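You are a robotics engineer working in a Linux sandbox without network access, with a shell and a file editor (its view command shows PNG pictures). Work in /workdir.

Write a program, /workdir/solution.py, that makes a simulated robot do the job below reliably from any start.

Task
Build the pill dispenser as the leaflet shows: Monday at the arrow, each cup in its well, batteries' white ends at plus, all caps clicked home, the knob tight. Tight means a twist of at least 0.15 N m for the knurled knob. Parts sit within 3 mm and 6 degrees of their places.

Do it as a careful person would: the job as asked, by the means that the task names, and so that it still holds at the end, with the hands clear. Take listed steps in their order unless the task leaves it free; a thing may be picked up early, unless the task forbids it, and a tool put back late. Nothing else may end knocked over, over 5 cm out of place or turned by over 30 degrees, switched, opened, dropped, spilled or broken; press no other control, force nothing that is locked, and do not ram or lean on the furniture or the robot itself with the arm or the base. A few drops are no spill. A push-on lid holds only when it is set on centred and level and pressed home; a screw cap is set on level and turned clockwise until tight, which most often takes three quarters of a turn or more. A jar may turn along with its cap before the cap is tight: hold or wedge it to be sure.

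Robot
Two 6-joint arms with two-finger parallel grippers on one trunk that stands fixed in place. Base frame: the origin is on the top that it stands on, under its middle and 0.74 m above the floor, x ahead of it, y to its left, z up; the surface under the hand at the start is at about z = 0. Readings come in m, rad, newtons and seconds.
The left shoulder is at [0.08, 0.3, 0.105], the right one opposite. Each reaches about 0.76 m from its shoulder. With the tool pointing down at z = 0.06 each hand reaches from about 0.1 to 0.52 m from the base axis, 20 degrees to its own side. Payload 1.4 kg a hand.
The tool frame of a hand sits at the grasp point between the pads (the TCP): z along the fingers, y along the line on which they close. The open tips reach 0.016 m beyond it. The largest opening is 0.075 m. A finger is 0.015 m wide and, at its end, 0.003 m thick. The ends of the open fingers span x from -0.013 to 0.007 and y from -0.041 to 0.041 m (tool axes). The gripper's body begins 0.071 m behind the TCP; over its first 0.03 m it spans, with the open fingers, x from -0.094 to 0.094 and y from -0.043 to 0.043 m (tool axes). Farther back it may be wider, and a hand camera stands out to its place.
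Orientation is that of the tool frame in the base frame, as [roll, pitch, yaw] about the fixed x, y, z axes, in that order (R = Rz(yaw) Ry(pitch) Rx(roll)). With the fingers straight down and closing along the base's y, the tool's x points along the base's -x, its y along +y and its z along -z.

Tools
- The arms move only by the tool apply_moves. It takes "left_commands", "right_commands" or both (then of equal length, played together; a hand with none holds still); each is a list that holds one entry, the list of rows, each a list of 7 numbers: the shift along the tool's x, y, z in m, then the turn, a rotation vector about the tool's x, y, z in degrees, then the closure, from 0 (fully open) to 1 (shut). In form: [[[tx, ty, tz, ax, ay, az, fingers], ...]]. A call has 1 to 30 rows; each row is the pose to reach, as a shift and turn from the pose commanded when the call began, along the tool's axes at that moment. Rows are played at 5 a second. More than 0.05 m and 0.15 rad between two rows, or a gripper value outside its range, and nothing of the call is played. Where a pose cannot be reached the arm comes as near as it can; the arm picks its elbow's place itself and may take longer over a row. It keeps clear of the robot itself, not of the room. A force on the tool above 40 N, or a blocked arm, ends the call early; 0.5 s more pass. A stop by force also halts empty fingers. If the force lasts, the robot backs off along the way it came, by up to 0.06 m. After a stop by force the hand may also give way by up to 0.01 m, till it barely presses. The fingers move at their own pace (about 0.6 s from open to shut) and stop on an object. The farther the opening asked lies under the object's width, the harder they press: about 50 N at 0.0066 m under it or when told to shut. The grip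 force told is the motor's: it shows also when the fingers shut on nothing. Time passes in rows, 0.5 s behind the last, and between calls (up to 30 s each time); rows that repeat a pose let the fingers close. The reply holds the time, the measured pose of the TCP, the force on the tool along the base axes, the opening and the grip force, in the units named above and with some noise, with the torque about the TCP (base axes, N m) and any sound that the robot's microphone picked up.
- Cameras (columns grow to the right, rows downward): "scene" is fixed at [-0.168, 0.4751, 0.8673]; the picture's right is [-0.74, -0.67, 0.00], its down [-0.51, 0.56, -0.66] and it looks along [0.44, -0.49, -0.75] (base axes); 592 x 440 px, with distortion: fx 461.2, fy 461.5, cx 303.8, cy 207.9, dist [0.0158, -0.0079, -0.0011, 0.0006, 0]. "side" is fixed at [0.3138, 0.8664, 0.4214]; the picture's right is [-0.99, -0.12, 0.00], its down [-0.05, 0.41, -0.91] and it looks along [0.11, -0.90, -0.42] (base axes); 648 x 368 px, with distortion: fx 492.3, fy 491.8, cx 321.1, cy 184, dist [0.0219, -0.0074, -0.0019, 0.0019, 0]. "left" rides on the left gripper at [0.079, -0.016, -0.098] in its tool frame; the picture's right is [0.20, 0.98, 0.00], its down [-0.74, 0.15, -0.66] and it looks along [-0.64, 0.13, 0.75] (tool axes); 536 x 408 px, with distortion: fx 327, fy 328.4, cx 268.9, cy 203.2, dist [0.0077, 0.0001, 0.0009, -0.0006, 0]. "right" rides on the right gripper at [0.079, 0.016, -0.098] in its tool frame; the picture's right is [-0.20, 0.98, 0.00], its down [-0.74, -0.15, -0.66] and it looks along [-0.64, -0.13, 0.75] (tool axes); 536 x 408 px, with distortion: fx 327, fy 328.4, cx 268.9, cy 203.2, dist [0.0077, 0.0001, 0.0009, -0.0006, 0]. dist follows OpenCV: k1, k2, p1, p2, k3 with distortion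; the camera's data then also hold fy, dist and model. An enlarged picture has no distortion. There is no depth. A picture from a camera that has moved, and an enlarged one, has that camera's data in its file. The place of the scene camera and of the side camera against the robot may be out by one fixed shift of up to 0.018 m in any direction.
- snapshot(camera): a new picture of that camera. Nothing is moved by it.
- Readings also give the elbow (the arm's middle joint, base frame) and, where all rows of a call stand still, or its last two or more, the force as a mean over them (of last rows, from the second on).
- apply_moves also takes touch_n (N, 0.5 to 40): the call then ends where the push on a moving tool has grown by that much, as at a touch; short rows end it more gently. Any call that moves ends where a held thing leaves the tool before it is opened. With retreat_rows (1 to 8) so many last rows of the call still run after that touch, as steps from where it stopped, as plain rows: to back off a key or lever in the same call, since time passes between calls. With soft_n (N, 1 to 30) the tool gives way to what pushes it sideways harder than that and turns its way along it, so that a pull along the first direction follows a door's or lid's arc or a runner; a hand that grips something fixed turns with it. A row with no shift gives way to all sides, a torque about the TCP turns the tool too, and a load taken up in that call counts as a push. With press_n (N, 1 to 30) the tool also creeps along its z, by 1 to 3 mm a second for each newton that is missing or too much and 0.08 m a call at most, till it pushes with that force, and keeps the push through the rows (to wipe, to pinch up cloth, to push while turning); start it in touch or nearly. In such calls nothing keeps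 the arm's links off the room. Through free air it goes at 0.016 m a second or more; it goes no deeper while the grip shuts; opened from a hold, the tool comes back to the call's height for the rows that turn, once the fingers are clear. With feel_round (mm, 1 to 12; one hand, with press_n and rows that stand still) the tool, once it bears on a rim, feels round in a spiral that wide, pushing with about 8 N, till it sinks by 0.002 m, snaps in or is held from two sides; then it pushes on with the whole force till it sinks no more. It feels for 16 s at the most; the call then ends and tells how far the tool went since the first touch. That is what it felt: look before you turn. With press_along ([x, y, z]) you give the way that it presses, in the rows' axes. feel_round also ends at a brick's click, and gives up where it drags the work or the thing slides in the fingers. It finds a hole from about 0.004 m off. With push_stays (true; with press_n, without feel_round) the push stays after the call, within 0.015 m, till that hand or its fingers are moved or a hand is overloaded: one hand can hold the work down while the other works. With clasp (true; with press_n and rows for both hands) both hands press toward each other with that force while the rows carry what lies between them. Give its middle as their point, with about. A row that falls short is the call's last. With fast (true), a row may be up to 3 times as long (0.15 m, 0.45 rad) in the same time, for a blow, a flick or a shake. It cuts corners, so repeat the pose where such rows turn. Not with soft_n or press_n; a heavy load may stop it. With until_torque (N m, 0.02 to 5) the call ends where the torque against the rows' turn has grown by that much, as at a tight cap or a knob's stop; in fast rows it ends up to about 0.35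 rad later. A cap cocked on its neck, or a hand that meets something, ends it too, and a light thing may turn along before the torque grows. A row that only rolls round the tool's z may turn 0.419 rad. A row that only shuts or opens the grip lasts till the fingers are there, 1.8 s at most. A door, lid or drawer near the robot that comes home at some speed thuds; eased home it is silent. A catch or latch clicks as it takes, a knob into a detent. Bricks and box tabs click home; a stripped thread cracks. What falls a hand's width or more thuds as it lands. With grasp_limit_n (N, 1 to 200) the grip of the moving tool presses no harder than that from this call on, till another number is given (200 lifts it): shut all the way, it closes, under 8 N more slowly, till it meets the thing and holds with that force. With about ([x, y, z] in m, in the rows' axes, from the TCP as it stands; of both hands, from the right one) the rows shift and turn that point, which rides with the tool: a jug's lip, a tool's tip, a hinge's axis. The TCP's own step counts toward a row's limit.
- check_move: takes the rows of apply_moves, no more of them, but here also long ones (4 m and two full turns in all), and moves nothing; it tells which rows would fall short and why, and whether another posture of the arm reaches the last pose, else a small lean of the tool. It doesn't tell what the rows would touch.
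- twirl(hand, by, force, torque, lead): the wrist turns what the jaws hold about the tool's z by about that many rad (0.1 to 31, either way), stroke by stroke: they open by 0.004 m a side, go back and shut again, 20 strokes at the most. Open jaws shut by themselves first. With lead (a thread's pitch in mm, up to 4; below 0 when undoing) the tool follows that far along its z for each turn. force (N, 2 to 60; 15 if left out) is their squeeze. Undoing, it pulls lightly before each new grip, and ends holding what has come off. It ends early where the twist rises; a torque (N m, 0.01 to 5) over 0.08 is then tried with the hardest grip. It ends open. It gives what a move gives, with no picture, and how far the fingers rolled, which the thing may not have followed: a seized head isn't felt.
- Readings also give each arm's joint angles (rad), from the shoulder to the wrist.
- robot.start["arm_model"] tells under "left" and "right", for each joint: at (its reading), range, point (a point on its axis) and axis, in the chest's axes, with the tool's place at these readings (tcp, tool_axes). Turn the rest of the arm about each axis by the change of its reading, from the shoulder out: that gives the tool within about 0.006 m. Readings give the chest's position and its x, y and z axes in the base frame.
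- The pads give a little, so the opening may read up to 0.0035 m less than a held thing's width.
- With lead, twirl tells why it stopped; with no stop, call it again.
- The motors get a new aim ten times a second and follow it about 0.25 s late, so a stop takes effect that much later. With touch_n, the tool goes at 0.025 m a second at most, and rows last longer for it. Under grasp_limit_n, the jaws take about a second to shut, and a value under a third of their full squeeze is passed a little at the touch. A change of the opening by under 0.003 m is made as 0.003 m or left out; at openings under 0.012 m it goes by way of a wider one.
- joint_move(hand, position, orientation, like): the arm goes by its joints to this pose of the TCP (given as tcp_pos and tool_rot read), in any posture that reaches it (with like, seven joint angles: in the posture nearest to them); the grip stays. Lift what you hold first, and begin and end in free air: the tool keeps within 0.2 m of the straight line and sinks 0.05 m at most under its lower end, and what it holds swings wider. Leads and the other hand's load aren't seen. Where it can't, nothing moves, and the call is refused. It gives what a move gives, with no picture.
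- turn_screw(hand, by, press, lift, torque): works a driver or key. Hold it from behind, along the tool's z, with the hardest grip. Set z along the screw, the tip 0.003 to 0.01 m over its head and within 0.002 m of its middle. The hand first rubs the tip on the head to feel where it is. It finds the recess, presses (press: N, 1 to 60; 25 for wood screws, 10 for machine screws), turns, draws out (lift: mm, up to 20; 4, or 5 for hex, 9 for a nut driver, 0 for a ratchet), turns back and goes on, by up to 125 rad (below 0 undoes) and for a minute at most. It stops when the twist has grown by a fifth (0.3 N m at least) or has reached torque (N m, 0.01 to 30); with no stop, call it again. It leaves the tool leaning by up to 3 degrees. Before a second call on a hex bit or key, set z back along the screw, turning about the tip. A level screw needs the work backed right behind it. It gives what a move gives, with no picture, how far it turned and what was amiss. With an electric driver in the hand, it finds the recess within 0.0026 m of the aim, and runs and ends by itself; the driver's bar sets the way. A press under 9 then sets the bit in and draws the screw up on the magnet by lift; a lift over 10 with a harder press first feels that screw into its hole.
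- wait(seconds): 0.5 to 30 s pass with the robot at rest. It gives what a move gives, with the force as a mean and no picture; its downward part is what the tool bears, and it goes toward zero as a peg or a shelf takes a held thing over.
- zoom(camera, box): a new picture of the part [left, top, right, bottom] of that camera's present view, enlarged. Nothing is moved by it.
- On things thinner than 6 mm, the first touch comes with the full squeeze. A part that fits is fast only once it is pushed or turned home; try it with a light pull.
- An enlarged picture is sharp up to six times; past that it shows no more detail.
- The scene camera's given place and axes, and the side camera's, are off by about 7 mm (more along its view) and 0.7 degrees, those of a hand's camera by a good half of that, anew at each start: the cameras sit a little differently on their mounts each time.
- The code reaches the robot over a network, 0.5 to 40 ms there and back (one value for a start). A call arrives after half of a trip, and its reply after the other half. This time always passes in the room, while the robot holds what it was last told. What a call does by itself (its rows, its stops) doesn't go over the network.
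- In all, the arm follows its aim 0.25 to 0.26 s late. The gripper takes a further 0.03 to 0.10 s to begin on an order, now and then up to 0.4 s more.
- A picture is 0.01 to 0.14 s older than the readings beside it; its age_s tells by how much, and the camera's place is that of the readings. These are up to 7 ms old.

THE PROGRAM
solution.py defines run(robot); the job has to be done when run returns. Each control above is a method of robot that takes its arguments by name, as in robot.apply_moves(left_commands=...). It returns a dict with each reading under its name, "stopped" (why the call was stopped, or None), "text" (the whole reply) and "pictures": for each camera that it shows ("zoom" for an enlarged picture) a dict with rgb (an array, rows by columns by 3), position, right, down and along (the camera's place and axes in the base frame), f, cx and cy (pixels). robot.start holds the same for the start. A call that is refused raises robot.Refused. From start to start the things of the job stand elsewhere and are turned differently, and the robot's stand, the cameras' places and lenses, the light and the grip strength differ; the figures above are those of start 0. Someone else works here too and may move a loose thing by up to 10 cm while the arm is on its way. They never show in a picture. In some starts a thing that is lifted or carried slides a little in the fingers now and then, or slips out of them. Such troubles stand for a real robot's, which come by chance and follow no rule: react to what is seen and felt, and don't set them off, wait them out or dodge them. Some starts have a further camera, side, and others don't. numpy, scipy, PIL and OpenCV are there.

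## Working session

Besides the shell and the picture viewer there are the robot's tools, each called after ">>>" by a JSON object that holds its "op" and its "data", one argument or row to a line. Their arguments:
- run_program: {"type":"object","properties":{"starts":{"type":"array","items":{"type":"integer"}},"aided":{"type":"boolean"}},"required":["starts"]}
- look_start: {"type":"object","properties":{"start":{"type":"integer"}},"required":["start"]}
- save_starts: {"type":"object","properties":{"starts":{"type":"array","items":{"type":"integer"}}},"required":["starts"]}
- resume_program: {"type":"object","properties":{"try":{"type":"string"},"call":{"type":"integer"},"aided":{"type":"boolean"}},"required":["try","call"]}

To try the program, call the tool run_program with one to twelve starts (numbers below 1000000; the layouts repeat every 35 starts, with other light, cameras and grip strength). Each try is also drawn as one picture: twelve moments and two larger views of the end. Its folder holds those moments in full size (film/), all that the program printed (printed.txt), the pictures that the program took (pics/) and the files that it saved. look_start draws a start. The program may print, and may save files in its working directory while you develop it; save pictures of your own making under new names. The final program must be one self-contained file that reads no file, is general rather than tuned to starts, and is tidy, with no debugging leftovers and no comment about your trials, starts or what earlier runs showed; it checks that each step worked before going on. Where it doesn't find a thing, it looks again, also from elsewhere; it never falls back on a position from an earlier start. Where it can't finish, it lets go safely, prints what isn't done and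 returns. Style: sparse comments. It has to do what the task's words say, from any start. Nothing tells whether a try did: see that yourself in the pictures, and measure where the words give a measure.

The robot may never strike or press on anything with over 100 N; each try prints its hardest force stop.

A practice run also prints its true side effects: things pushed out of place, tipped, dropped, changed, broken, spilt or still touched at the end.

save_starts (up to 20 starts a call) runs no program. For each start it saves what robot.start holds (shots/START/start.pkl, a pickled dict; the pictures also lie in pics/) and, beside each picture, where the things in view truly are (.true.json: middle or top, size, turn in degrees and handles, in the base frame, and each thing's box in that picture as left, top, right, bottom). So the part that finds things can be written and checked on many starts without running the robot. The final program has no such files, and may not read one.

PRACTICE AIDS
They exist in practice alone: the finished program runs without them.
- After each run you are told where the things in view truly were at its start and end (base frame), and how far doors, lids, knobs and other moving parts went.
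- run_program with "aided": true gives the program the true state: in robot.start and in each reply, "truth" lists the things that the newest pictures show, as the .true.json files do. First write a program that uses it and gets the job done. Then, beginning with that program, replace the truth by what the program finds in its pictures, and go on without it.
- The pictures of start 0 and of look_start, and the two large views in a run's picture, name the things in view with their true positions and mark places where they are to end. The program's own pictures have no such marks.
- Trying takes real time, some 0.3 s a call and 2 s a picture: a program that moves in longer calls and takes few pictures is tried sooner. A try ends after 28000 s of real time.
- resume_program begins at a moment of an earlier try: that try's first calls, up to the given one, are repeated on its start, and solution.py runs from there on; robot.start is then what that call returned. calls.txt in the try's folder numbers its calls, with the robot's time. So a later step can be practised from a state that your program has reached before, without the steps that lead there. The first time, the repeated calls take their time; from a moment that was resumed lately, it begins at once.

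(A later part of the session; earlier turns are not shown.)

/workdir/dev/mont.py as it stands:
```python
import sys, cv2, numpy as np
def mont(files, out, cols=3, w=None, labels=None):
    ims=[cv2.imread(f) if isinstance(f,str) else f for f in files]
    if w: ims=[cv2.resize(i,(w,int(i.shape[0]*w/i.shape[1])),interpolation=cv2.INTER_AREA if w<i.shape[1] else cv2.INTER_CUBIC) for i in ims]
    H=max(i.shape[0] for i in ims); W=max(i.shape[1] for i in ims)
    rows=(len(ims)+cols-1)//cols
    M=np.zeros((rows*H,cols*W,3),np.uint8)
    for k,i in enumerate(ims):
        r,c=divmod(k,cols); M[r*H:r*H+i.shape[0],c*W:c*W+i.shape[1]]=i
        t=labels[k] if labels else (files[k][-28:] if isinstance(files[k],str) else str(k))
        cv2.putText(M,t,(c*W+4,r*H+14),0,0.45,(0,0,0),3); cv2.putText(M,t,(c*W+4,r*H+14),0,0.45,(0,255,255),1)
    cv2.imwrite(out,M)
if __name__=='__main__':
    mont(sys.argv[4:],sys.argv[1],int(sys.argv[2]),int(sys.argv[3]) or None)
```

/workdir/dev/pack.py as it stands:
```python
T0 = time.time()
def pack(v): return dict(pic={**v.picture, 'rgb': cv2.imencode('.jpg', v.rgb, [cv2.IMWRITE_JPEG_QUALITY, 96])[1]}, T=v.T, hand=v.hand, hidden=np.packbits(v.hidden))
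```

```bash
cd /workdir && cat src/10_geom.py src/20_solids.py; cat dev/hooks.py dev/trace.py dev/x9.py 2>/dev/null | head -250
```

```text
"""Builds the weekly pill dispenser in the order of its leaflet.

Every part has a small solid model. The hand cameras fit these models to the edges in their pictures, so that a held
part is steered against its seat as one camera sees both, whatever the error of the arm's own readings.
"""
import copy
import itertools
import re
from functools import partial

import cv2
import numpy as np
from scipy.optimize import least_squares, linear_sum_assignment
from scipy.sparse.csgraph import shortest_path
from scipy.spatial import ConvexHull
from scipy.spatial.transform import Rotation

MM, DEG = 0.001, np.pi / 180
EYE = np.eye(3)
UP = np.array([0.0, 0.0, 1.0])


class Trouble(Exception):
    """A step did not go as meant."""


class NoWay(Trouble):
    """The arm can't get there."""


class Missing(Trouble):
    """A search has found nothing."""


class Lost(Trouble):
    """A part is not where it was."""

    def __init__(self, part):
        super().__init__(f'the {part.name} is not where it was')
        self.part = part


# ---------------------------------------------------------------- geometry (on single poses or stacks of them)

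def about_axis(axis, angle):
    R, i, j = np.zeros(np.shape(angle) + (3, 3)), (axis + 1) % 3, (axis + 2) % 3
    R[..., axis, axis] = 1
    R[..., i, i] = R[..., j, j] = np.cos(angle)
    R[..., j, i], R[..., i, j] = np.sin(angle), -np.sin(angle)
    return R


rx, ry, rz = (partial(about_axis, axis) for axis in range(3))


def vector(*parts):
    return np.stack(np.broadcast_arrays(*parts), -1).astype(float)


def frame(R=EYE, p=(0, 0, 0)):
    T = np.zeros(np.broadcast_shapes(np.shape(R)[:-2], np.shape(p)[:-1]) + (4, 4))
    T[..., :3, :3], T[..., :3, 3], T[..., 3, 3] = R, p, 1
    return T


def shift(x=0.0, y=0.0, z=0.0):
    return frame(EYE, vector(x, y, z))


def flat(x, y, yaw=0.0, z=0.0):
    return frame(rz(yaw), vector(x, y, z))


def inv(T):
    R = T[..., :3, :3].swapaxes(-1, -2)
    return frame(R, -(R @ T[..., :3, 3:])[..., 0])


def apply(T, points):
    stacked = T.ndim > 2 and np.ndim(points) > 1
    return points @ T[..., :3, :3].swapaxes(-1, -2) + (T[..., None, :3, 3] if stacked else T[..., :3, 3])


def norm(v):
    return np.sqrt(np.square(v).sum(-1))


def unit(v):
    return v / np.maximum(norm(v), 1e-12)[..., None]


def wrap(angle, period=2 * np.pi):
    return (angle + period / 2) % period - period / 2


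def yaw_of(T):
    return np.arctan2(T[..., 1, 0] - T[..., 0, 1], T[..., 0, 0] + T[..., 1, 1])


def lean_of(T):
    return np.arccos(np.clip(T[..., 2, 2], -1, 1))


def levelled(T, z=0.0):
    return flat(T[0, 3], T[1, 3], yaw_of(T), z)


def nudged(T, step):
    """T after a shift step[:3] and a turn step[3:] about its origin, both in the outer axes."""
    return frame(Rotation.from_rotvec(step[..., 3:]).as_matrix() @ T[..., :3, :3], T[..., :3, 3] + step[..., :3])


def between(A, B):
    """The step that nudges A onto B."""
    turn = Rotation.from_matrix(B[..., :3, :3] @ A[..., :3, :3].swapaxes(-1, -2)).as_rotvec()
    return np.concatenate([B[..., :3, 3] - A[..., :3, 3], turn], -1)


def leeway(T, pivot, mm, degrees):
    """The covariance of a pose T that may shift along, and turn about, the axes of `pivot` by so much."""
    R, lever = pivot[:3, :3], np.cross(EYE, pivot[:3, 3] - T[:3, 3])
    modes = np.block([[R, lever @ R], [0 * R, R]]) * np.r_[np.multiply(mm, MM), np.multiply(degrees, DEG)]
    return modes @ modes.T


# ---------------------------------------------------------------- solids

class Solid:
    """A convex prism, a cylinder or a tube along the z of its own frame, sized in mm. Without a colour it is clear."""

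    def __init__(self, z, colour, outline=None, radius=0.0, bore=0.0, at=(0, 0), R=EYE, fillet=0.0, edges='sfc'):
        self.z = np.array(z, float) * MM
        self.colour = None if colour is None else np.array(colour, float)
        self.radius, self.bore, self.fillet = radius * MM, bore * MM, fillet * MM
        self.T = frame(R, np.r_[at, 0][:3] * MM)
        self.edges = edges  # which to look for: s silhouettes, f the foot's rim, c creases
        self.outline = None if outline is None else np.array(outline, float) * MM
        if outline is not None:
            self.sides = np.roll(self.outline, -1, 0) - self.outline
            self.normals = np.c_[unit(self.sides)[:, ::-1] * [1, -1], np.zeros(len(outline))]
            self.offsets = (self.normals[:, :2] * self.outline).sum(1)
        ring = self.radius * rz(np.arange(16) * np.pi / 8)[:, :2, 0] if outline is None else self.outline
        self.corners = np.concatenate([np.c_[ring, np.full(len(ring), height)] for height in self.z])
        self.reach = norm(ring).max()

    def distance(self, points):
        if self.outline is None:
            out = norm(points[..., :2])
            aside = np.maximum(out - self.radius, self.bore - out) if self.bore else out - self.radius
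        else:
            aside = (points @ self.normals.T - self.offsets).max(-1)
        above = np.maximum(points[..., 2] - self.z[1], self.z[0] - points[..., 2])
        return np.where((aside > 0) & (above > 0), np.hypot(aside, above), np.maximum(aside, above))

    def hit(self, eye, rays):
        """Where rays enter the solid (inf if never), and whether they enter by an end face."""
        with np.errstate(divide='ignore', invalid='ignore'):
            a, b = (self.z[:, None] - eye[2]) / rays[:, 2]
            face, leave = np.minimum(a, b), np.maximum(a, b)
            if self.outline is None:
                near, far = self.crossing(eye, rays, self.radius)
            else:
                slope = rays @ self.normals.T
                t = (self.offsets - self.normals @ eye) / slope
                near, far = np.where(slope < 0, t, -np.inf).max(1), np.where(slope >= 0, t, np.inf).min(1)
            enter = np.maximum(face, near)
            if self.bore:
                near, exit_ = self.crossing(eye, rays, self.bore)
                enter = np.where((near < enter) & (enter < exit_), exit_, enter)
            return np.where((enter < np.minimum(leave, far)) & (enter > 0), enter, np.inf), enter == face

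    @staticmethod
    def crossing(eye, rays, radius):
        a, b = (rays[:, :2] ** 2).sum(1), rays[:, :2] @ eye[:2]
        root = np.sqrt(b * b - a * (eye[:2] @ eye[:2] - radius ** 2))
        return (-b - root) / a, (-b + root) / a

    def rims(self, eye, spacing):
        """Points on the edges that face the eye: as if sharp, as rounded, and their directions."""
        pieces = []

        def add(points, along, one, other):
            pieces.append(np.stack(np.broadcast_arrays(points, along, one, other)))

        def line(a, b, one, other):
            n = int(norm(b - a) / spacing + 0.6)
            add(a + (np.arange(n)[:, None] + 0.5) / max(n, 1) * (b - a), unit(b - a), one, other)

        if self.outline is None:
            for radius, sign in ((self.radius, 1), (self.bore, -1)):
                n = max(int(2 * np.pi * radius / spacing), 8) if radius else 0
                a = (np.arange(n) + 0.3) * 2 * np.pi / max(n, 1)
                out = np.c_[np.cos(a), np.sin(a), 0 * a]
                for z, end in zip(self.z, (-UP, UP)):
                    add(out * radius + UP * z, np.cross(UP, out), end, out * sign)
        else:
            for k, (corner, side) in enumerate(zip(self.outline, self.sides)):
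                for z, end in zip(self.z, (-UP, UP)):
                    line(np.r_[corner, z], np.r_[corner + side, z], end, self.normals[k])
                line(np.r_[corner, self.z[0]], np.r_[corner, self.z[1]], self.normals[k - 1], self.normals[k])
        sharp, along, one, other = np.concatenate(pieces, 1)
        facing = ((eye - sharp) * one).sum(1) > 0, ((eye - sharp) * other).sum(1) > 0
        crease = facing[0] & facing[1]
        wanted = np.where(one[:, 2] < 0, 'f' in self.edges, 's' in self.edges)
        keep = (facing[0] != facing[1]) & wanted | crease & ('c' in self.edges) & (along[:, 2] == 0)
        outward = unit(np.cross(along, eye - sharp))
        outward *= np.sign((outward * (one + other)).sum(1))[:, None]
        outward[crease] = unit(one + other)[crease]
        found = [np.stack([sharp, sharp + self.fillet * (outward - one - other), along])[:, keep]]
        if self.outline is None and 's' in self.edges and norm(eye[:2]) > self.radius:
            pieces.clear()
            for sign in (-1, 1):
                a = np.arctan2(eye[1], eye[0]) + sign * np.arccos(self.radius / norm(eye[:2]))
                foot = self.radius * np.array([np.cos(a), np.sin(a), 0])
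                line(foot + UP * (self.z[0] + self.fillet), foot + UP * (self.z[1] - self.fillet), UP, UP)
            found.append(np.concatenate(pieces, 1)[[0, 0, 1]])
        return np.concatenate(found, 1)


class Dome(Solid):
    """The upper half of an ellipsoid that stands on z[0]."""

    def to_ball(self, eye):
        scale = np.array([self.radius, self.radius, np.ptp(self.z)])
        return (eye - UP * self.z[0]) / scale, scale

    def hit(self, eye, rays):
        eye, scale = self.to_ball(eye)
        a, b = ((rays / scale) ** 2).sum(1), rays / scale @ eye
        with np.errstate(invalid='ignore'):
            enter = (-b - np.sqrt(b * b - a * (eye @ eye - 1))) / a
            return np.where(enter > 0, enter, np.inf), enter < 0

    def rims(self, eye, spacing):
        eye, scale = self.to_ball(eye)
        across = unit(np.cross(eye, [0.6, 0.8, 0.0]))
        a = np.arange(0, 2 * np.pi, spacing / self.radius)[:, None]
        out = np.cos(a) * across + np.sin(a) * np.cross(unit(eye), across)
        points = (eye / (eye @ eye) + out * np.sqrt(max(1 - 1 / (eye @ eye), 0))) * scale + UP * self.z[0]
        return np.stack([points, points, unit(np.cross(eye, out) * scale)])[:, points[:, 2] > self.z[0]]


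def box(x, y, z, colour, **more):
    a, b = (x[1] - x[0]) / 2, (y[1] - y[0]) / 2
    return Solid(z, colour, [(-a, -b), (a, -b), (a, b), (-a, b)], at=(np.mean(x), np.mean(y)), **more)


def block(at, size, z, colour, **more):
    return box(at[0] + np.array([-0.5, 0.5]) * size[0], at[1] + np.array([-0.5, 0.5]) * size[1], z, colour, **more)


def disc(radius, z, colour, **more):
    return Solid(z, colour, radius=radius, **more)


def placed(solids, T):
    copies = [copy.copy(solid) for solid in solids]
    for solid in copies:
        solid.T = T @ solid.T
    return copies


def distance_to(solids, points, limit):
    """How far each point is from the nearest solid, up to a limit."""
    shape, points = points.shape[:-1], points.reshape(-1, 3)
    least = np.full(len(points), float(limit))
    x, y, z = np.ascontiguousarray(points.T)
    for solid in solids:
        corners = apply(solid.T, solid.corners)
        low, high = corners.min(0) - limit, corners.max(0) + limit
        near = np.flatnonzero((z < high[2]) & (y > low[1]) & (y < high[1]) & (x > low[0]) & (x < high[0]))
        if len(near):
            least[near] = np.minimum(least[near], solid.distance((points[near] - solid.T[:3, 3]) @ solid.T[:3, :3]))
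    return least.reshape(shape)




# ================= DEV HOOKS
import pickle, time, os, sys, traceback
np.set_printoptions(precision=2, suppress=True, linewidth=200)
exec(open('/workdir/dev/truthmap.py').read())


class Spy:
    def __init__(s, robot):
        s.robot, s.start, s.Refused, s.n, s.truth, s.last, s.texts = robot, robot.start, robot.Refused, 0, robot.start.get('truth', []), robot.start, []
    def __getattr__(s, name):
        f = getattr(s.robot, name)
        def call(**k):
            s.n += 1
            r = f(**k)
            if r.get('truth') and r.get('pictures'): s.truth = r['truth']
            if 't' in r: s.last = r
            extra = [l for l in r['text'].split('\n') if not any(l.startswith(p) for p in ('t:', 'left_', 'right_', 'chest', 'pictur', 'Pictur')) and 'joints allow' not in l]
            if name not in ('zoom', 'snapshot') and (name != 'check_move' or 'fall short' in r['text']) and any(e.strip() for e in extra): log('   [%d %s] %s' % (s.n, name, ' | '.join(e for e in extra if e.strip())[:400]))
            return r
        return call

LOG = open('log.txt', 'w')
def log(*a):
    print(*a, file=LOG, flush=True)

def true_of(job, part):
    c = [truth_pose(t) for p, t in truth_parts(job, job.robot.truth) if p.name == part.name]
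    held = [a for a in job.arms if a.load is part]
    at = held[0].pose @ held[0].grip if held else part.pose
    return min(c, key=lambda T: norm(T[:3, 3] - at[:3, 3])) if c else None

def fmt(step): return '[%5.1f %5.1f %5.1f | %4.1f %4.1f %5.1f]' % (*(step[:3] / MM), *(step[3:] / DEG))

def draw(view, fits):
    im = view.rgb[:, :, ::-1].copy()
    cs, _ = cv2.findContours(view.hidden, cv2.RETR_LIST, cv2.CHAIN_APPROX_SIMPLE); cv2.drawContours(im, cs, -1, (255, 128, 0), 1)
    for f in fits:
        for e in f.edges:
            if e.view is not view: continue
            for p, k in zip(view.pixel(apply(f.T, e.local)), e.misses(f.T, 1.5)[1]):
                cv2.circle(im, tuple(np.round(p * 16).astype(int)), 16, (0, 255, 0) if k > 0.4 else (255, 0, 255), -1, cv2.LINE_AA, 4)
    return im

def dump(job, name):
    st = dict(n=job.robot.n, sightings=job.sightings, marks=job.marks, bench=job.bench, room=[(s.__dict__) for s in job.room], cams=job.fixed_cameras, stand=job.stand.place, off_stand=job.washer.carrier is None,
              parts=[(p.place, p.home) for p in [job.base] + job.parts],
              arms=[{k: (job.parts.index(v) if isinstance(v, Part) else v) for k, v in a.__dict__.items() if k not in ('robot', 'finger_views')} for a in job.arms])
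    pickle.dump(st, open('state_%s.pkl' % name, 'wb')); log('== state', name, 'call', job.robot.n, 't %.0f' % job.robot.last['t'])

def undump(job, path):
    st = pickle.load(open(path, 'rb')); job.bench = st['bench']; job.sightings, job.marks = st['sightings'], st['marks']; job.robot.n = st['n']
    job.fixed_cameras = st.get('cams', {'scene': (592, 440)}); job.room = []; job.stand.place = st['stand']
    for d in st['room']:
        s = Solid.__new__(Solid); s.__dict__.update(d); job.room.append(s)
    for p, (a, b) in zip([job.base] + job.parts, st['parts']): p.place, p.home = a, b
    if job.washer.home or st.get('off_stand'): job.washer.carrier = None
    for a, d in zip(job.arms, st['arms']):
        a.__dict__.update(d); a.load = None if a.load is None else job.parts[a.load]

def stub_survey(job):
    set_truth(job, job.robot.truth)
    v = View(job.robot.start['pictures']['scene'])
    job.bench = flat(0.53, slide(v, LEAFLET, [flat(0.53, job.base.pose[1, 3])], 0.1)[0][1][1, 3])

T0 = time.time(); FITS = []
def force(job, arm): return np.array(job.robot.last[arm.hand + '_force'])
def wrap_method(cls, name, after=None, before=None):
    f = getattr(cls, name)
    def g(self, *a, **k):
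        if before: before(self, *a, **k)
        r = f(self, *a, **k)
        if after: after(self, r, *a, **k)
        return r
    setattr(cls, name, g)

def snap(job, views, fit, tag):
    for v, k in zip(views, 'abcdefgh'): cv2.imwrite('fit_%03d%s_%s.jpg' % (job.robot.n, k, tag.replace(' ', '')), draw(v, [fit]))

def true_step(job, part):
    a, b = true_of(job, part), true_of(job, part.host)
    return None if a is None or b is None else inv(b) @ a

def true_rel(job, part):
    a, b = true_of(job, part), true_of(job, part.host)
    return '' if a is None or b is None else 'TRUE ' + fmt(between(part.seat, inv(b) @ a))

def pack(v): return dict(pic={**v.picture, 'rgb': cv2.imencode('.jpg', v.rgb, [cv2.IMWRITE_JPEG_QUALITY, 96])[1]}, T=v.T, hand=v.hand, hidden=np.packbits(v.hidden))
def record(job, kind, arm, views, part, args, fit):
    with open('fits.pkl', 'ab') as f:
        pickle.dump(dict(kind=kind, n=job.robot.n, views=[pack(v) for v in views], part=([job.base] + job.parts).index(part) if part in [job.base] + job.parts else part.name, args=args, T=fit.T, score=fit.score, bench=job.bench, stand=job.stand.place, off_stand=job.washer.carrier is None, rel=None if part.host is None and arm.load is None else true_step(job, arm.load or part),
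                         places=[(p.place, p.home) for p in [job.base] + job.parts], load=None if arm.load is None else job.parts.index(arm.load), grip=arm.grip), f)

def t_refit(job, fit, arm, views, part, guess, *a):
    log('  %d refit %s %.2f n %d' % (job.robot.n, part.name, fit.score, fit.count), fmt(between(guess, fit.T))); snap(job, views, fit, part.name)
    record(job, 'refit', arm, views, part, (guess,) + a, fit)
def t_grip(job, fit, arm, view, mm, *a):
    log('  %d grip%s %.2f n %d' % (job.robot.n, ' loose' * (mm > 1), fit.score, fit.count), fmt(between(arm.grip, inv(view.hand) @ fit.T)), 'gap %.1f' % (arm.gap / MM)); snap(job, [view], fit, 'held' + 'loose' * (mm > 1))
    if mm < 1: record(job, 'grip', arm, [view], arm.load, (mm,) + a, fit)
wrap_method(Watcher, 'refit', t_refit); wrap_method(Watcher, 'refit_grip', t_grip)
wrap_method(Planner, 'next_move', lambda job, r, part: log('##', part.name, r[0].hand, 'tilt %.0f' % (TILTS[r[0].choice[2]] / DEG), 'shunned', len(r[0].shunned), 'final', r[2], 'call', job.robot.n, 't %.0f real %.0f cpu %.0f' % (job.robot.last['t'], time.time() - T0, time.process_time())))
wrap_method(Handler, 'grasp', lambda job, r, arm, part, m=None: log('  took: gap %.1f' % (arm.gap / MM), 'grip vs plan', fmt(between(inv(m[0] if m else grasps(part)[arm.choice[1:]]), arm.grip))))
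wrap_method(Planner, 'makeshift_move', lambda job, r, part: log('## makeshift', part.name, r[0].hand, fmt(between(tool((0, 0, 0), yaw_of(r[1] @ frame(FLIP))), r[1])), 'yaw %.0f' % (yaw_of(r[1] @ frame(FLIP)) / DEG), r[2:], 'shunned', len(r[0].shunned), 'call', job.robot.n))
wrap_method(Handler, 'put_down', lambda job, r, arm, pose: log('  put down at', pose[:2, 3], 'call', job.robot.n))
wrap_method(Job, 'stays', lambda job, r, *a: log('  stays', r))
wrap_method(Searcher, 'find', lambda job, r, part: log('  found', part.name, part.place[:2, 3], 'call', job.robot.n))
wrap_method(Job, 'sight_seat', lambda job, r, arm, *a: log('    seen rel', fmt(between(np.eye(4), inv(r) @ arm.pose @ arm.grip)), true_rel(job, arm.load)))
wrap_method(Handler, 'lower', lambda job, r, arm, T, h, free=False: log('  %d lower %s' % (job.robot.n, r), 'to %.1f' % (h[-1] / MM), fmt(between(T, arm.pose)), force(job, arm)))
_push = Arm.push
def push(arm, F):
    p = arm.pose; _push(arm, F); log('  push', F, fmt(between(p, arm.pose)))
Arm.push = push

def note_trouble(self, e, **k): log('!!', repr(e), '>'.join(x.name for x in traceback.extract_tb(e.__traceback__) if x.name != 'g'), 'call', self.robot.n)
wrap_method(Job, 'recover', before=note_trouble)
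_follow = Arm.follow
def follow(arm, poses, **k):
    _follow(arm, poses, **k)
    if 'until_torque' in k: log('  stroke', arm.robot.n, len(poses), fmt(between(poses[-1], arm.pose)), (arm.aim - arm.q)[5] / DEG, arm.robot.last[arm.hand + '_torque'], arm.cut_short)
Arm.follow = follow
_persist = Job.persist
def persist(job, step, *parts):
    if RESUME and step == job.survey:
        undump(job, RESUME); [a.take(job.robot.start) for a in job.arms]; return
    if parts and job.parts.index(parts[0]) not in WHICH: return
    r = _persist(job, step, *parts)
    if r: note_trouble(job, r); log('GAVE UP')
    elif step == job.survey: report(job); dump(job, 'survey')
    elif parts: log('  done', true_rel(job, parts[0])); dump(job, str(job.parts.index(parts[0])) + 't' * (step == job.tighten))
    return r
Job.persist = persist
_run = run
def run(robot):
    try: _run(Spy(robot))
    except Exception: log(traceback.format_exc()); print('CRASH')
    log('END real %.0f cpu %.0f' % (time.time() - T0, time.process_time()))
RESUME = None; WHICH = range(16)

def report(job):
    log('bench', job.bench[:2, 3] / MM, yaw_of(job.bench) / DEG, len(job.marks))
    tr = truth_parts(job, job.robot.start.get('truth', []))
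    for p in [job.base] + job.parts:
        c = [truth_pose(t) for q, t in tr if q.name == p.name]
        log('  ', p.name, None if p.pose is None else fmt(min((between(T, p.pose) for T in c), key=lambda d: norm(d[:3]))) if c else p.pose[:2, 3])
```

```bash
cd /workdir && export OMP_NUM_THREADS=1 OPENBLAS_NUM_THREADS=1; cat dev/rec.py; cat dev/inject.py; python dev/replay.py 031,032 washer x 2>&1 | tail -30
```

```text
exec(open('/workdir/dev/lib.py').read())
def records(run):
    out=[]
    with open(f'/workdir/runs/{run}/fits.pkl','rb') as f:
        while True:
            try: out.append(pickle.load(f))
            except EOFError: return out
class _R: pass
def world(r):
    P=Searcher.__new__(Searcher); P.base,P.parts=leaflet_steps(); P.stand=washer_stand(); P.bench=r.get('bench'); P.arms=[_R(),_R()]
    for p,(a,b) in zip([P.base]+P.parts,r['places']): p.place,p.home=a,b
    V=[unpack(d) for d in r['views']]; a=P.arms[0]; P.arms[1].load=None
    a.load=None if r['load'] is None else P.parts[r['load']]; a.grip=r['grip']; a.pose=V[0].hand
    return P,a,V,([P.base]+P.parts)[r['part']] if not isinstance(r['part'],str) else P.stand

START = int(os.getcwd().rsplit('start', 1)[1])
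PLAN = eval(open('/workdir/dev/inject_plan.txt').read())
WHICH, FAULTS = PLAN.get(START, (range(16), {}))
FAULTS = dict(FAULTS)
_insert = Job.insert
def insert(job, arm, target):
    part = arm.load; fault = FAULTS.pop(job.parts.index(part), None)
    if fault == 'regrip':
        arm.choice = None; raise Trouble('INJECTED regrip')
    if fault == 'here':
        log('INJECT drop here'); arm.set_gap(arm.gap + 0.012); part.place = levelled(arm.pose @ arm.grip); arm.load = None; raise Lost(part)
    if fault:
        seat = part.host.pose @ target
        job.travel(arm, job.above(arm, seat @ inv(arm.grip), job.lift_over(part), arm.gap))
        seat = job.sight_seat(arm, target, seat, 4)
        job.approach(arm, seat @ inv(arm.grip), part.entry + 0.004)
        seat = job.sight_seat(arm, target, seat, 1.5)
        T = seat @ shift(fault[0] * MM, fault[1] * MM) @ inv(arm.grip)
        job.centre(arm, T, np.array([3, 2.5, 2, 1.5]) * MM + part.entry + fault[2] * MM, 0.55 * MM)
        log('INJECT drop', fault); arm.set_gap(arm.gap + 0.008); part.place = levelled(arm.pose @ arm.grip); arm.load = None; raise Lost(part)
    return _insert(job, arm, target)
Job.insert = insert
wrap_method(Job, 'is_there', lambda job, r, part: log('  is_there', part.name, r))
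    031_start35 1355 [-2.5 -1.5  0.6 -0.1  0.8  0.2  0.4 -0.2] [0.74 0.69 0.72 0.69 0.31 0.31 0.31]
    031_start39 1398 [ 0.2  0.8 -0.1 -0.2  0.7 -0.5 -0.6  0.8] [0.79 0.73 0.52 0.56 0.33 0.74 0.3 ]
    031_start40 1114 [-0.6 -0.6  1.  -0.9 -0.5  0.7 -1.  -0.6] [0.79 0.75 0.79 0.72 0.33 0.78 0.3 ]
    031_start41 1202 [-2.3 -1.6 -0.7  0.4  2.3 -0.3  0.9  1.3] [0.7  0.64 0.66 0.61 0.31 0.35 0.3 ]
    031_start42 1661 [-0.6 -0.6  0.1  0.8 -0.1  0.   0.2 -0.3] [0.78 0.7  0.55 0.78 0.34 0.52 0.32]
    031_start44 1960 [ 0.3 -1.1 -1.2 -0.4  0.6 -0.3 -0.3  1.6] [0.78 0.7  0.47 0.4  0.31 0.22 0.29]
    031_start48 1330 [-2.  -1.5  0.4 -0.5  1.   0.1 -0.3  0.2] [0.83 0.85 0.75 0.67 0.29 0.43 0.27]
    031_start50 1235 [ 0.6  0.7  0.6 -0.1 -0.2  0.4 -0.3  0.2] [0.9  0.81 0.78 0.64 0.31 0.26 0.31]
    031_start52 1300 [-0.5 -0.6  1.   0.4  0.4  0.8  1.1  0.2] [0.8  0.74 0.48 0.61 0.27 0.5  0.25]
    031_start53 1255 [-1.5 -2.   0.9  0.3 -0.8  1.2  0.3 -1.4] [0.74 0.74 0.84 0.65 0.33 0.28 0.31]
    032_start43 417 [-2.1 -2.   1.9  0.2 -1.7  1.4  0.  -1.9] [0.7  0.6  0.   0.84 0.48 0.35 0.46]
    032_start71 1083 [-0.6 -2.7 -0.9  0.3  1.  -1.4 -0.4  0.3] [0.75 0.54 0.   0.34 0.43 0.1  0.42]
    032_start79 529 [ 9.8 11.2 -0.5  0.2 -0.3  0.2  0.1 -0.6] [0.89 0.84 0.79 0.84 0.41 0.62 0.41]
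    032_start88 450 [ 1.4  2.4  1.4 -0.5 -0.8  0.9 -0.5 -1.1] [0.56 0.52 0.49 0.94 0.35 0.74 0.35]
washer   n14 z1 z2 | fwd side z | fwd side z [-0.   0.1  0.3 -0.   0.2  0.3 -0.  -0.1] sd [2.9 3.4 0.9 0.5 1.  0.7 0.6 0.9] [0.77 0.7  0.56 0.66 0.34 0.44 0.33]
```

```bash
cd /workdir && grep -n -A40 "## washer" runs/032_start88/log.txt | cut -c1-200 | head -70; ls runs/032_start88 | head -80
```

```text
69:## washer right tilt 12 shunned 0 final True call 257 t 252 real 700 cpu 88
70-  261 refit washer stand 0.83 n 200 [ -2.2  -4.6  -2.6 |  0.0  0.2  -1.7]
71-  261 refit washer 0.81 n 43 [ -0.0   0.1   0.1 |  0.0  0.0  -0.0]
72-  273 lower True to 11.0 [  0.1   0.8  10.7 | -0.1  0.1   0.0] [ 1.4 -1.3  1.2]
73-  274 refit washer stand 0.70 n 209 [  0.9   1.4  -0.2 | -0.1  0.2   0.3]
74-  274 refit washer 0.70 n 49 [ -0.0   0.0   0.0 | -0.0 -0.0   0.0]
75-  278 lower True to 1.5 [  0.1  -0.1   2.0 |  0.2 -0.1  -0.1] [0.2 1.1 1.8]
76-  284 refit washer 0.50 n 59 [  0.6  -0.7   1.0 | -0.1 -0.1  -0.0]
77-  took: gap 23.2 grip vs plan [ -0.3  -0.7   1.3 | -0.0  0.1  -0.0]
78-  291 grip 0.58 n 41 [  0.1  -0.1   0.1 |  0.0  0.0  -0.0] gap 23.2
79-  291 grip loose 0.62 n 42 [ -0.2  -0.1  -0.0 |  0.0  2.4  -0.0] gap 23.2
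80-  291 refit base 0.37 n 821 [  0.1  -0.9  -0.0 |  0.0  0.1  -0.0]
81-    seen rel [  3.2  -0.6  31.2 | -0.0 -0.8  -0.3] TRUE [  0.0   3.0  31.0 |  0.0  0.0  54.0]
82-  297 lower True to 17.5 [  0.2  -0.5  17.8 | -0.1 -0.1   0.1] [3.3 2.5 1.4]
83-  299 grip 0.49 n 48 [ -0.0  -0.0  -0.0 |  0.0 -0.0  -0.0] gap 23.2
84-  299 grip loose 0.57 n 46 [ -0.5  -0.0   0.1 |  0.0  2.0  -0.0] gap 23.2
85-  299 refit base 0.37 n 728 [ -0.1   0.5   0.2 |  0.0  0.0   0.1]
86-    seen rel [ -1.4  -0.6  17.8 | -0.1  0.1   0.0] TRUE [ -3.0   0.0  18.0 |  0.0  0.0  54.0]
87-  309 lower False to -0.0 [  0.6   0.3  11.5 |  0.1 -0.1   0.0] [ 1.5 -0.5  3.6]
88-  315 lower True to 17.5 [ -0.8  -0.7  16.6 | -0.2 -0.0  -0.0] [2.  0.6 2.1]
89-  317 grip 0.43 n 53 [  0.0   0.0   0.0 | -0.0  0.0   0.0] gap 23.2
90-  317 grip loose 0.48 n 51 [ -1.0   0.0   0.7 |  0.0  2.3  -0.0] gap 23.2
91-  317 refit base 0.36 n 720 [ -0.1   0.8   0.0 | -0.3  0.2  -0.2]
92-    seen rel [ -2.5  -0.3  16.9 | -0.1 -0.1   0.3] TRUE [ -3.0  -1.0  17.0 |  0.0  0.0  54.0]
93-  327 lower False to -0.0 [ -0.0   0.1  11.5 |  0.0 -0.3  -0.1] [1.9 0.8 5.6]
94-  333 lower True to 17.5 [ -0.3  -0.2  17.2 | -0.0  0.0  -0.2] [1.5 0.5 1.7]
95-  335 grip 0.44 n 51 [ -0.0  -0.1  -0.0 |  0.0 -0.0  -0.0] gap 23.2
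96-  335 grip loose 0.53 n 47 [ -0.2  -0.1  -0.6 |  0.0  3.6  -0.0] gap 23.2
97-  335 refit base 0.36 n 718 [ -0.1  -1.2  -0.4 |  0.1  0.1   0.1]
98-    seen rel [  0.7   0.6  17.7 | -0.1  0.4  -0.4] TRUE [ -3.0   2.0  17.0 |  0.0  0.0  54.0]
99-  345 lower False to -0.0 [ -0.3  -0.4  12.1 | -0.2 -0.0  -0.2] [0.1 1.  4.4]
100-  351 lower True to 17.5 [ -0.7  -0.0  15.6 | -0.3  0.1   0.0] [3.1 1.5 1.8]
101-  353 grip 0.40 n 54 [ -0.0   0.0   0.0 | -0.0  0.0   0.0] gap 23.2
102-  353 grip loose 0.43 n 53 [ -1.6   0.1   1.1 |  0.0  3.5  -0.0] gap 23.2
103-  353 refit base 0.35 n 693 [  0.1  -0.1   0.3 |  0.1  0.0   0.0]
104-    seen rel [ -0.7   0.6  15.3 |  0.0  0.3   0.1] TRUE [ -3.0   1.0  15.0 |  0.0  0.0  54.0]
105-  363 lower False to -0.0 [  0.1   0.7  11.4 |  0.2 -0.3   0.1] [1.6 1.3 5.7]
106-  369 lower True to 17.5 [  1.1  -1.2  18.1 |  0.1 -0.1  -0.2] [-0.3  1.2  1.3]
107-  371 grip 0.58 n 45 [ -0.0  -0.0   0.0 |  0.0  0.1  -0.0] gap 23.2
108-  371 grip loose 0.70 n 42 [ -0.2  -0.0   0.0 |  0.0  1.1  -0.0] gap 23.2
109-  371 refit base 0.37 n 737 [  0.0  -0.1  -0.0 | -0.3  0.3  -0.3]
--
125:## washer right tilt 12 shunned 1 final True call 446 t 347 real 878 cpu 96
126-  450 refit washer 0.60 n 71 [ -2.7  -0.3   1.5 |  0.0  0.0   0.0]
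127-  460 lower True to 7.5 [ -0.6   0.1   7.6 |  0.1  0.1   0.1] [0.2 0.  1.3]
128-  461 refit washer 0.55 n 93 [  1.5  -0.0   0.9 |  0.0  0.0  -0.0]
129-  465 lower True to 1.5 [ -0.3   1.4   4.4 |  0.3 -0.1   0.1] [1.3 2.6 4.8]
130-  475 refit washer 0.52 n 58 [ -0.4   0.4   0.2 |  0.1  0.1   0.0]
131-  took: gap 23.0 grip vs plan [  1.9   0.5   3.9 |  0.1  0.4   0.0]
132-  482 grip 0.93 n 39 [  0.2   0.0   0.1 | -0.0 -0.0   0.0] gap 23.0
133-  482 grip loose 0.94 n 40 [ -0.1  -0.0   0.5 | -0.0 -0.4   0.0] gap 23.0
134-  482 refit base 0.37 n 769 [  0.2  -1.3  -0.2 |  0.1  0.1  -0.4]
135-    seen rel [ -0.1   2.1  29.2 | -0.1 -0.6   0.6] TRUE [ -3.0   2.0  30.0 |  0.0  0.0  34.0]
136-  488 lower True to 17.5 [  0.9   0.6  16.5 | -0.1 -0.3  -0.1] [-0.4  0.6  1.4]
137-  490 grip 0.74 n 51 [ -0.0  -0.0  -0.0 | -0.0 -0.0   0.0] gap 23.0
138-  490 grip loose 0.74 n 51 [  0.1  -0.1  -0.1 | -0.1 -0.9   0.0] gap 23.0
139-  490 refit base 0.36 n 707 [ -0.3   0.6  -0.2 | -0.1  0.1   0.2]
140-    seen rel [  0.5  -1.0  16.8 | -0.1 -0.3  -0.2] TRUE [  0.0   0.0  18.0 |  0.0  0.0  34.0]
141-  504 lower True to -0.0 [  0.6   0.1   0.4 |  0.0 -0.1   0.1] [2.8 1.5 0.6]
142-  506 grip 0.70 n 35 [ -0.1  -0.0   0.0 | -0.0  0.2   0.0] gap 23.0
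143-  506 grip loose 0.71 n 36 [ -0.4  -0.0   0.4 | -0.0  0.6   0.0] gap 23.0
144-  506 refit base 0.35 n 719 [ -0.2   0.4   0.6 |  0.1  0.0  -0.3]
145-    seen rel [  0.2  -0.6  -0.0 | -0.1  0.3   0.4] TRUE [ -1.0   0.0   1.0 |  0.0  0.0  34.0]
146-  512 refit washer 0.70 n 58 [ -0.0  -1.3  -1.0 | -0.0  0.0   0.0]
147-  stays True
148-  done TRUE [ -1.0   0.0  -0.0 |  0.0  0.0  34.0]
149-== state 13 call 512 t 376
150-END real 963 cpu 99
calls.txt
film
film.png
fit_096a_cover.jpg
fit_102a_cover.jpg
fit_111a_cover.jpg
fit_125a_cover.jpg
fit_131a_base.jpg
fit_131a_held.jpg
fit_131a_heldloose.jpg
fit_142a_base.jpg
fit_142a_held.jpg
fit_142a_heldloose.jpg
fit_156a_base.jpg
fit_156a_cover.jpg
fit_159a_cover.jpg
fit_168a_cover.jpg
fit_177a_cover.jpg
fit_189a_cover.jpg
fit_195a_base.jpg
fit_195a_held.jpg
fit_195a_heldloose.jpg
fit_206a_base.jpg
fit_206a_held.jpg
fit_206a_heldloose.jpg
fit_249a_base.jpg
fit_249a_held.jpg
fit_249a_heldloose.jpg
fit_255a_cover.jpg
fit_261a_washer.jpg
fit_261a_washerstand.jpg
fit_274a_washer.jpg
fit_274a_washerstand.jpg
fit_284a_washer.jpg
fit_291a_base.jpg
fit_291a_held.jpg
fit_291a_heldloose.jpg
fit_291b_base.jpg
fit_299a_base.jpg
fit_299a_held.jpg
fit_299a_heldloose.jpg
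fit_299b_base.jpg
fit_317a_base.jpg
fit_317a_held.jpg
fit_317a_heldloose.jpg
fit_317b_base.jpg
fit_335a_base.jpg
fit_335a_held.jpg
fit_335a_heldloose.jpg
fit_335b_base.jpg
fit_353a_base.jpg
fit_353a_held.jpg
fit_353a_heldloose.jpg
fit_353b_base.jpg
fit_371a_base.jpg
fit_371a_held.jpg
fit_371a_heldloose.jpg
fit_371b_base.jpg
fit_391a_base.jpg
fit_391a_held.jpg
fit_391a_heldloose.jpg
fit_391b_base.jpg
fit_418a_held.jpg
fit_418a_heldloose.jpg
fit_450a_washer.jpg
fit_461a_washer.jpg
fit_475a_washer.jpg
fit_482a_base.jpg
fit_482a_held.jpg
fit_482a_heldloose.jpg
fit_482b_base.jpg
fit_490a_base.jpg
fit_490a_held.jpg
fit_490a_heldloose.jpg
fit_490b_base.jpg
fit_506a_base.jpg
fit_506a_held.jpg
fit_506a_heldloose.jpg
fit_506b_base.jpg
fit_512a_washer.jpg
```

```bash
cd /workdir && R=runs/032_start88; python dev/mont.py v/a.jpg 3 600 $R/fit_274a_washer.jpg $R/fit_284a_washer.jpg $R/fit_291a_held.jpg $R/fit_299a_held.jpg $R/fit_299b_base.jpg $R/fit_299a_base.jpg; ls $R/pics | head -50 | tr '\n' ' '
```

```text
000_left.json 000_left.png 000_right.json 000_right.png 000_scene.json 000_scene.png 000_side.json 000_side.png 001_zoom.json 001_zoom.png 009_zoom.json 009_zoom.png 014_zoom.json 014_zoom.png 020_zoom.json 020_zoom.png 025_zoom.json 025_zoom.png 029_zoom.json 029_zoom.png 034_zoom.json 034_zoom.png 038_zoom.json 038_zoom.png 047_zoom.json 047_zoom.png 053_zoom.json 053_zoom.png 058_zoom.json 058_zoom.png 062_zoom.json 062_zoom.png 067_zoom.json 067_zoom.png 071_zoom.json 071_zoom.png 076_zoom.json 076_zoom.png 081_zoom.json 081_zoom.png 086_zoom.json 086_zoom.png 095_zoom.json 095_zoom.png 103_zoom.json 103_zoom.png 108_zoom.json 108_zoom.png 112_zoom.json 112_zoom.png 
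```

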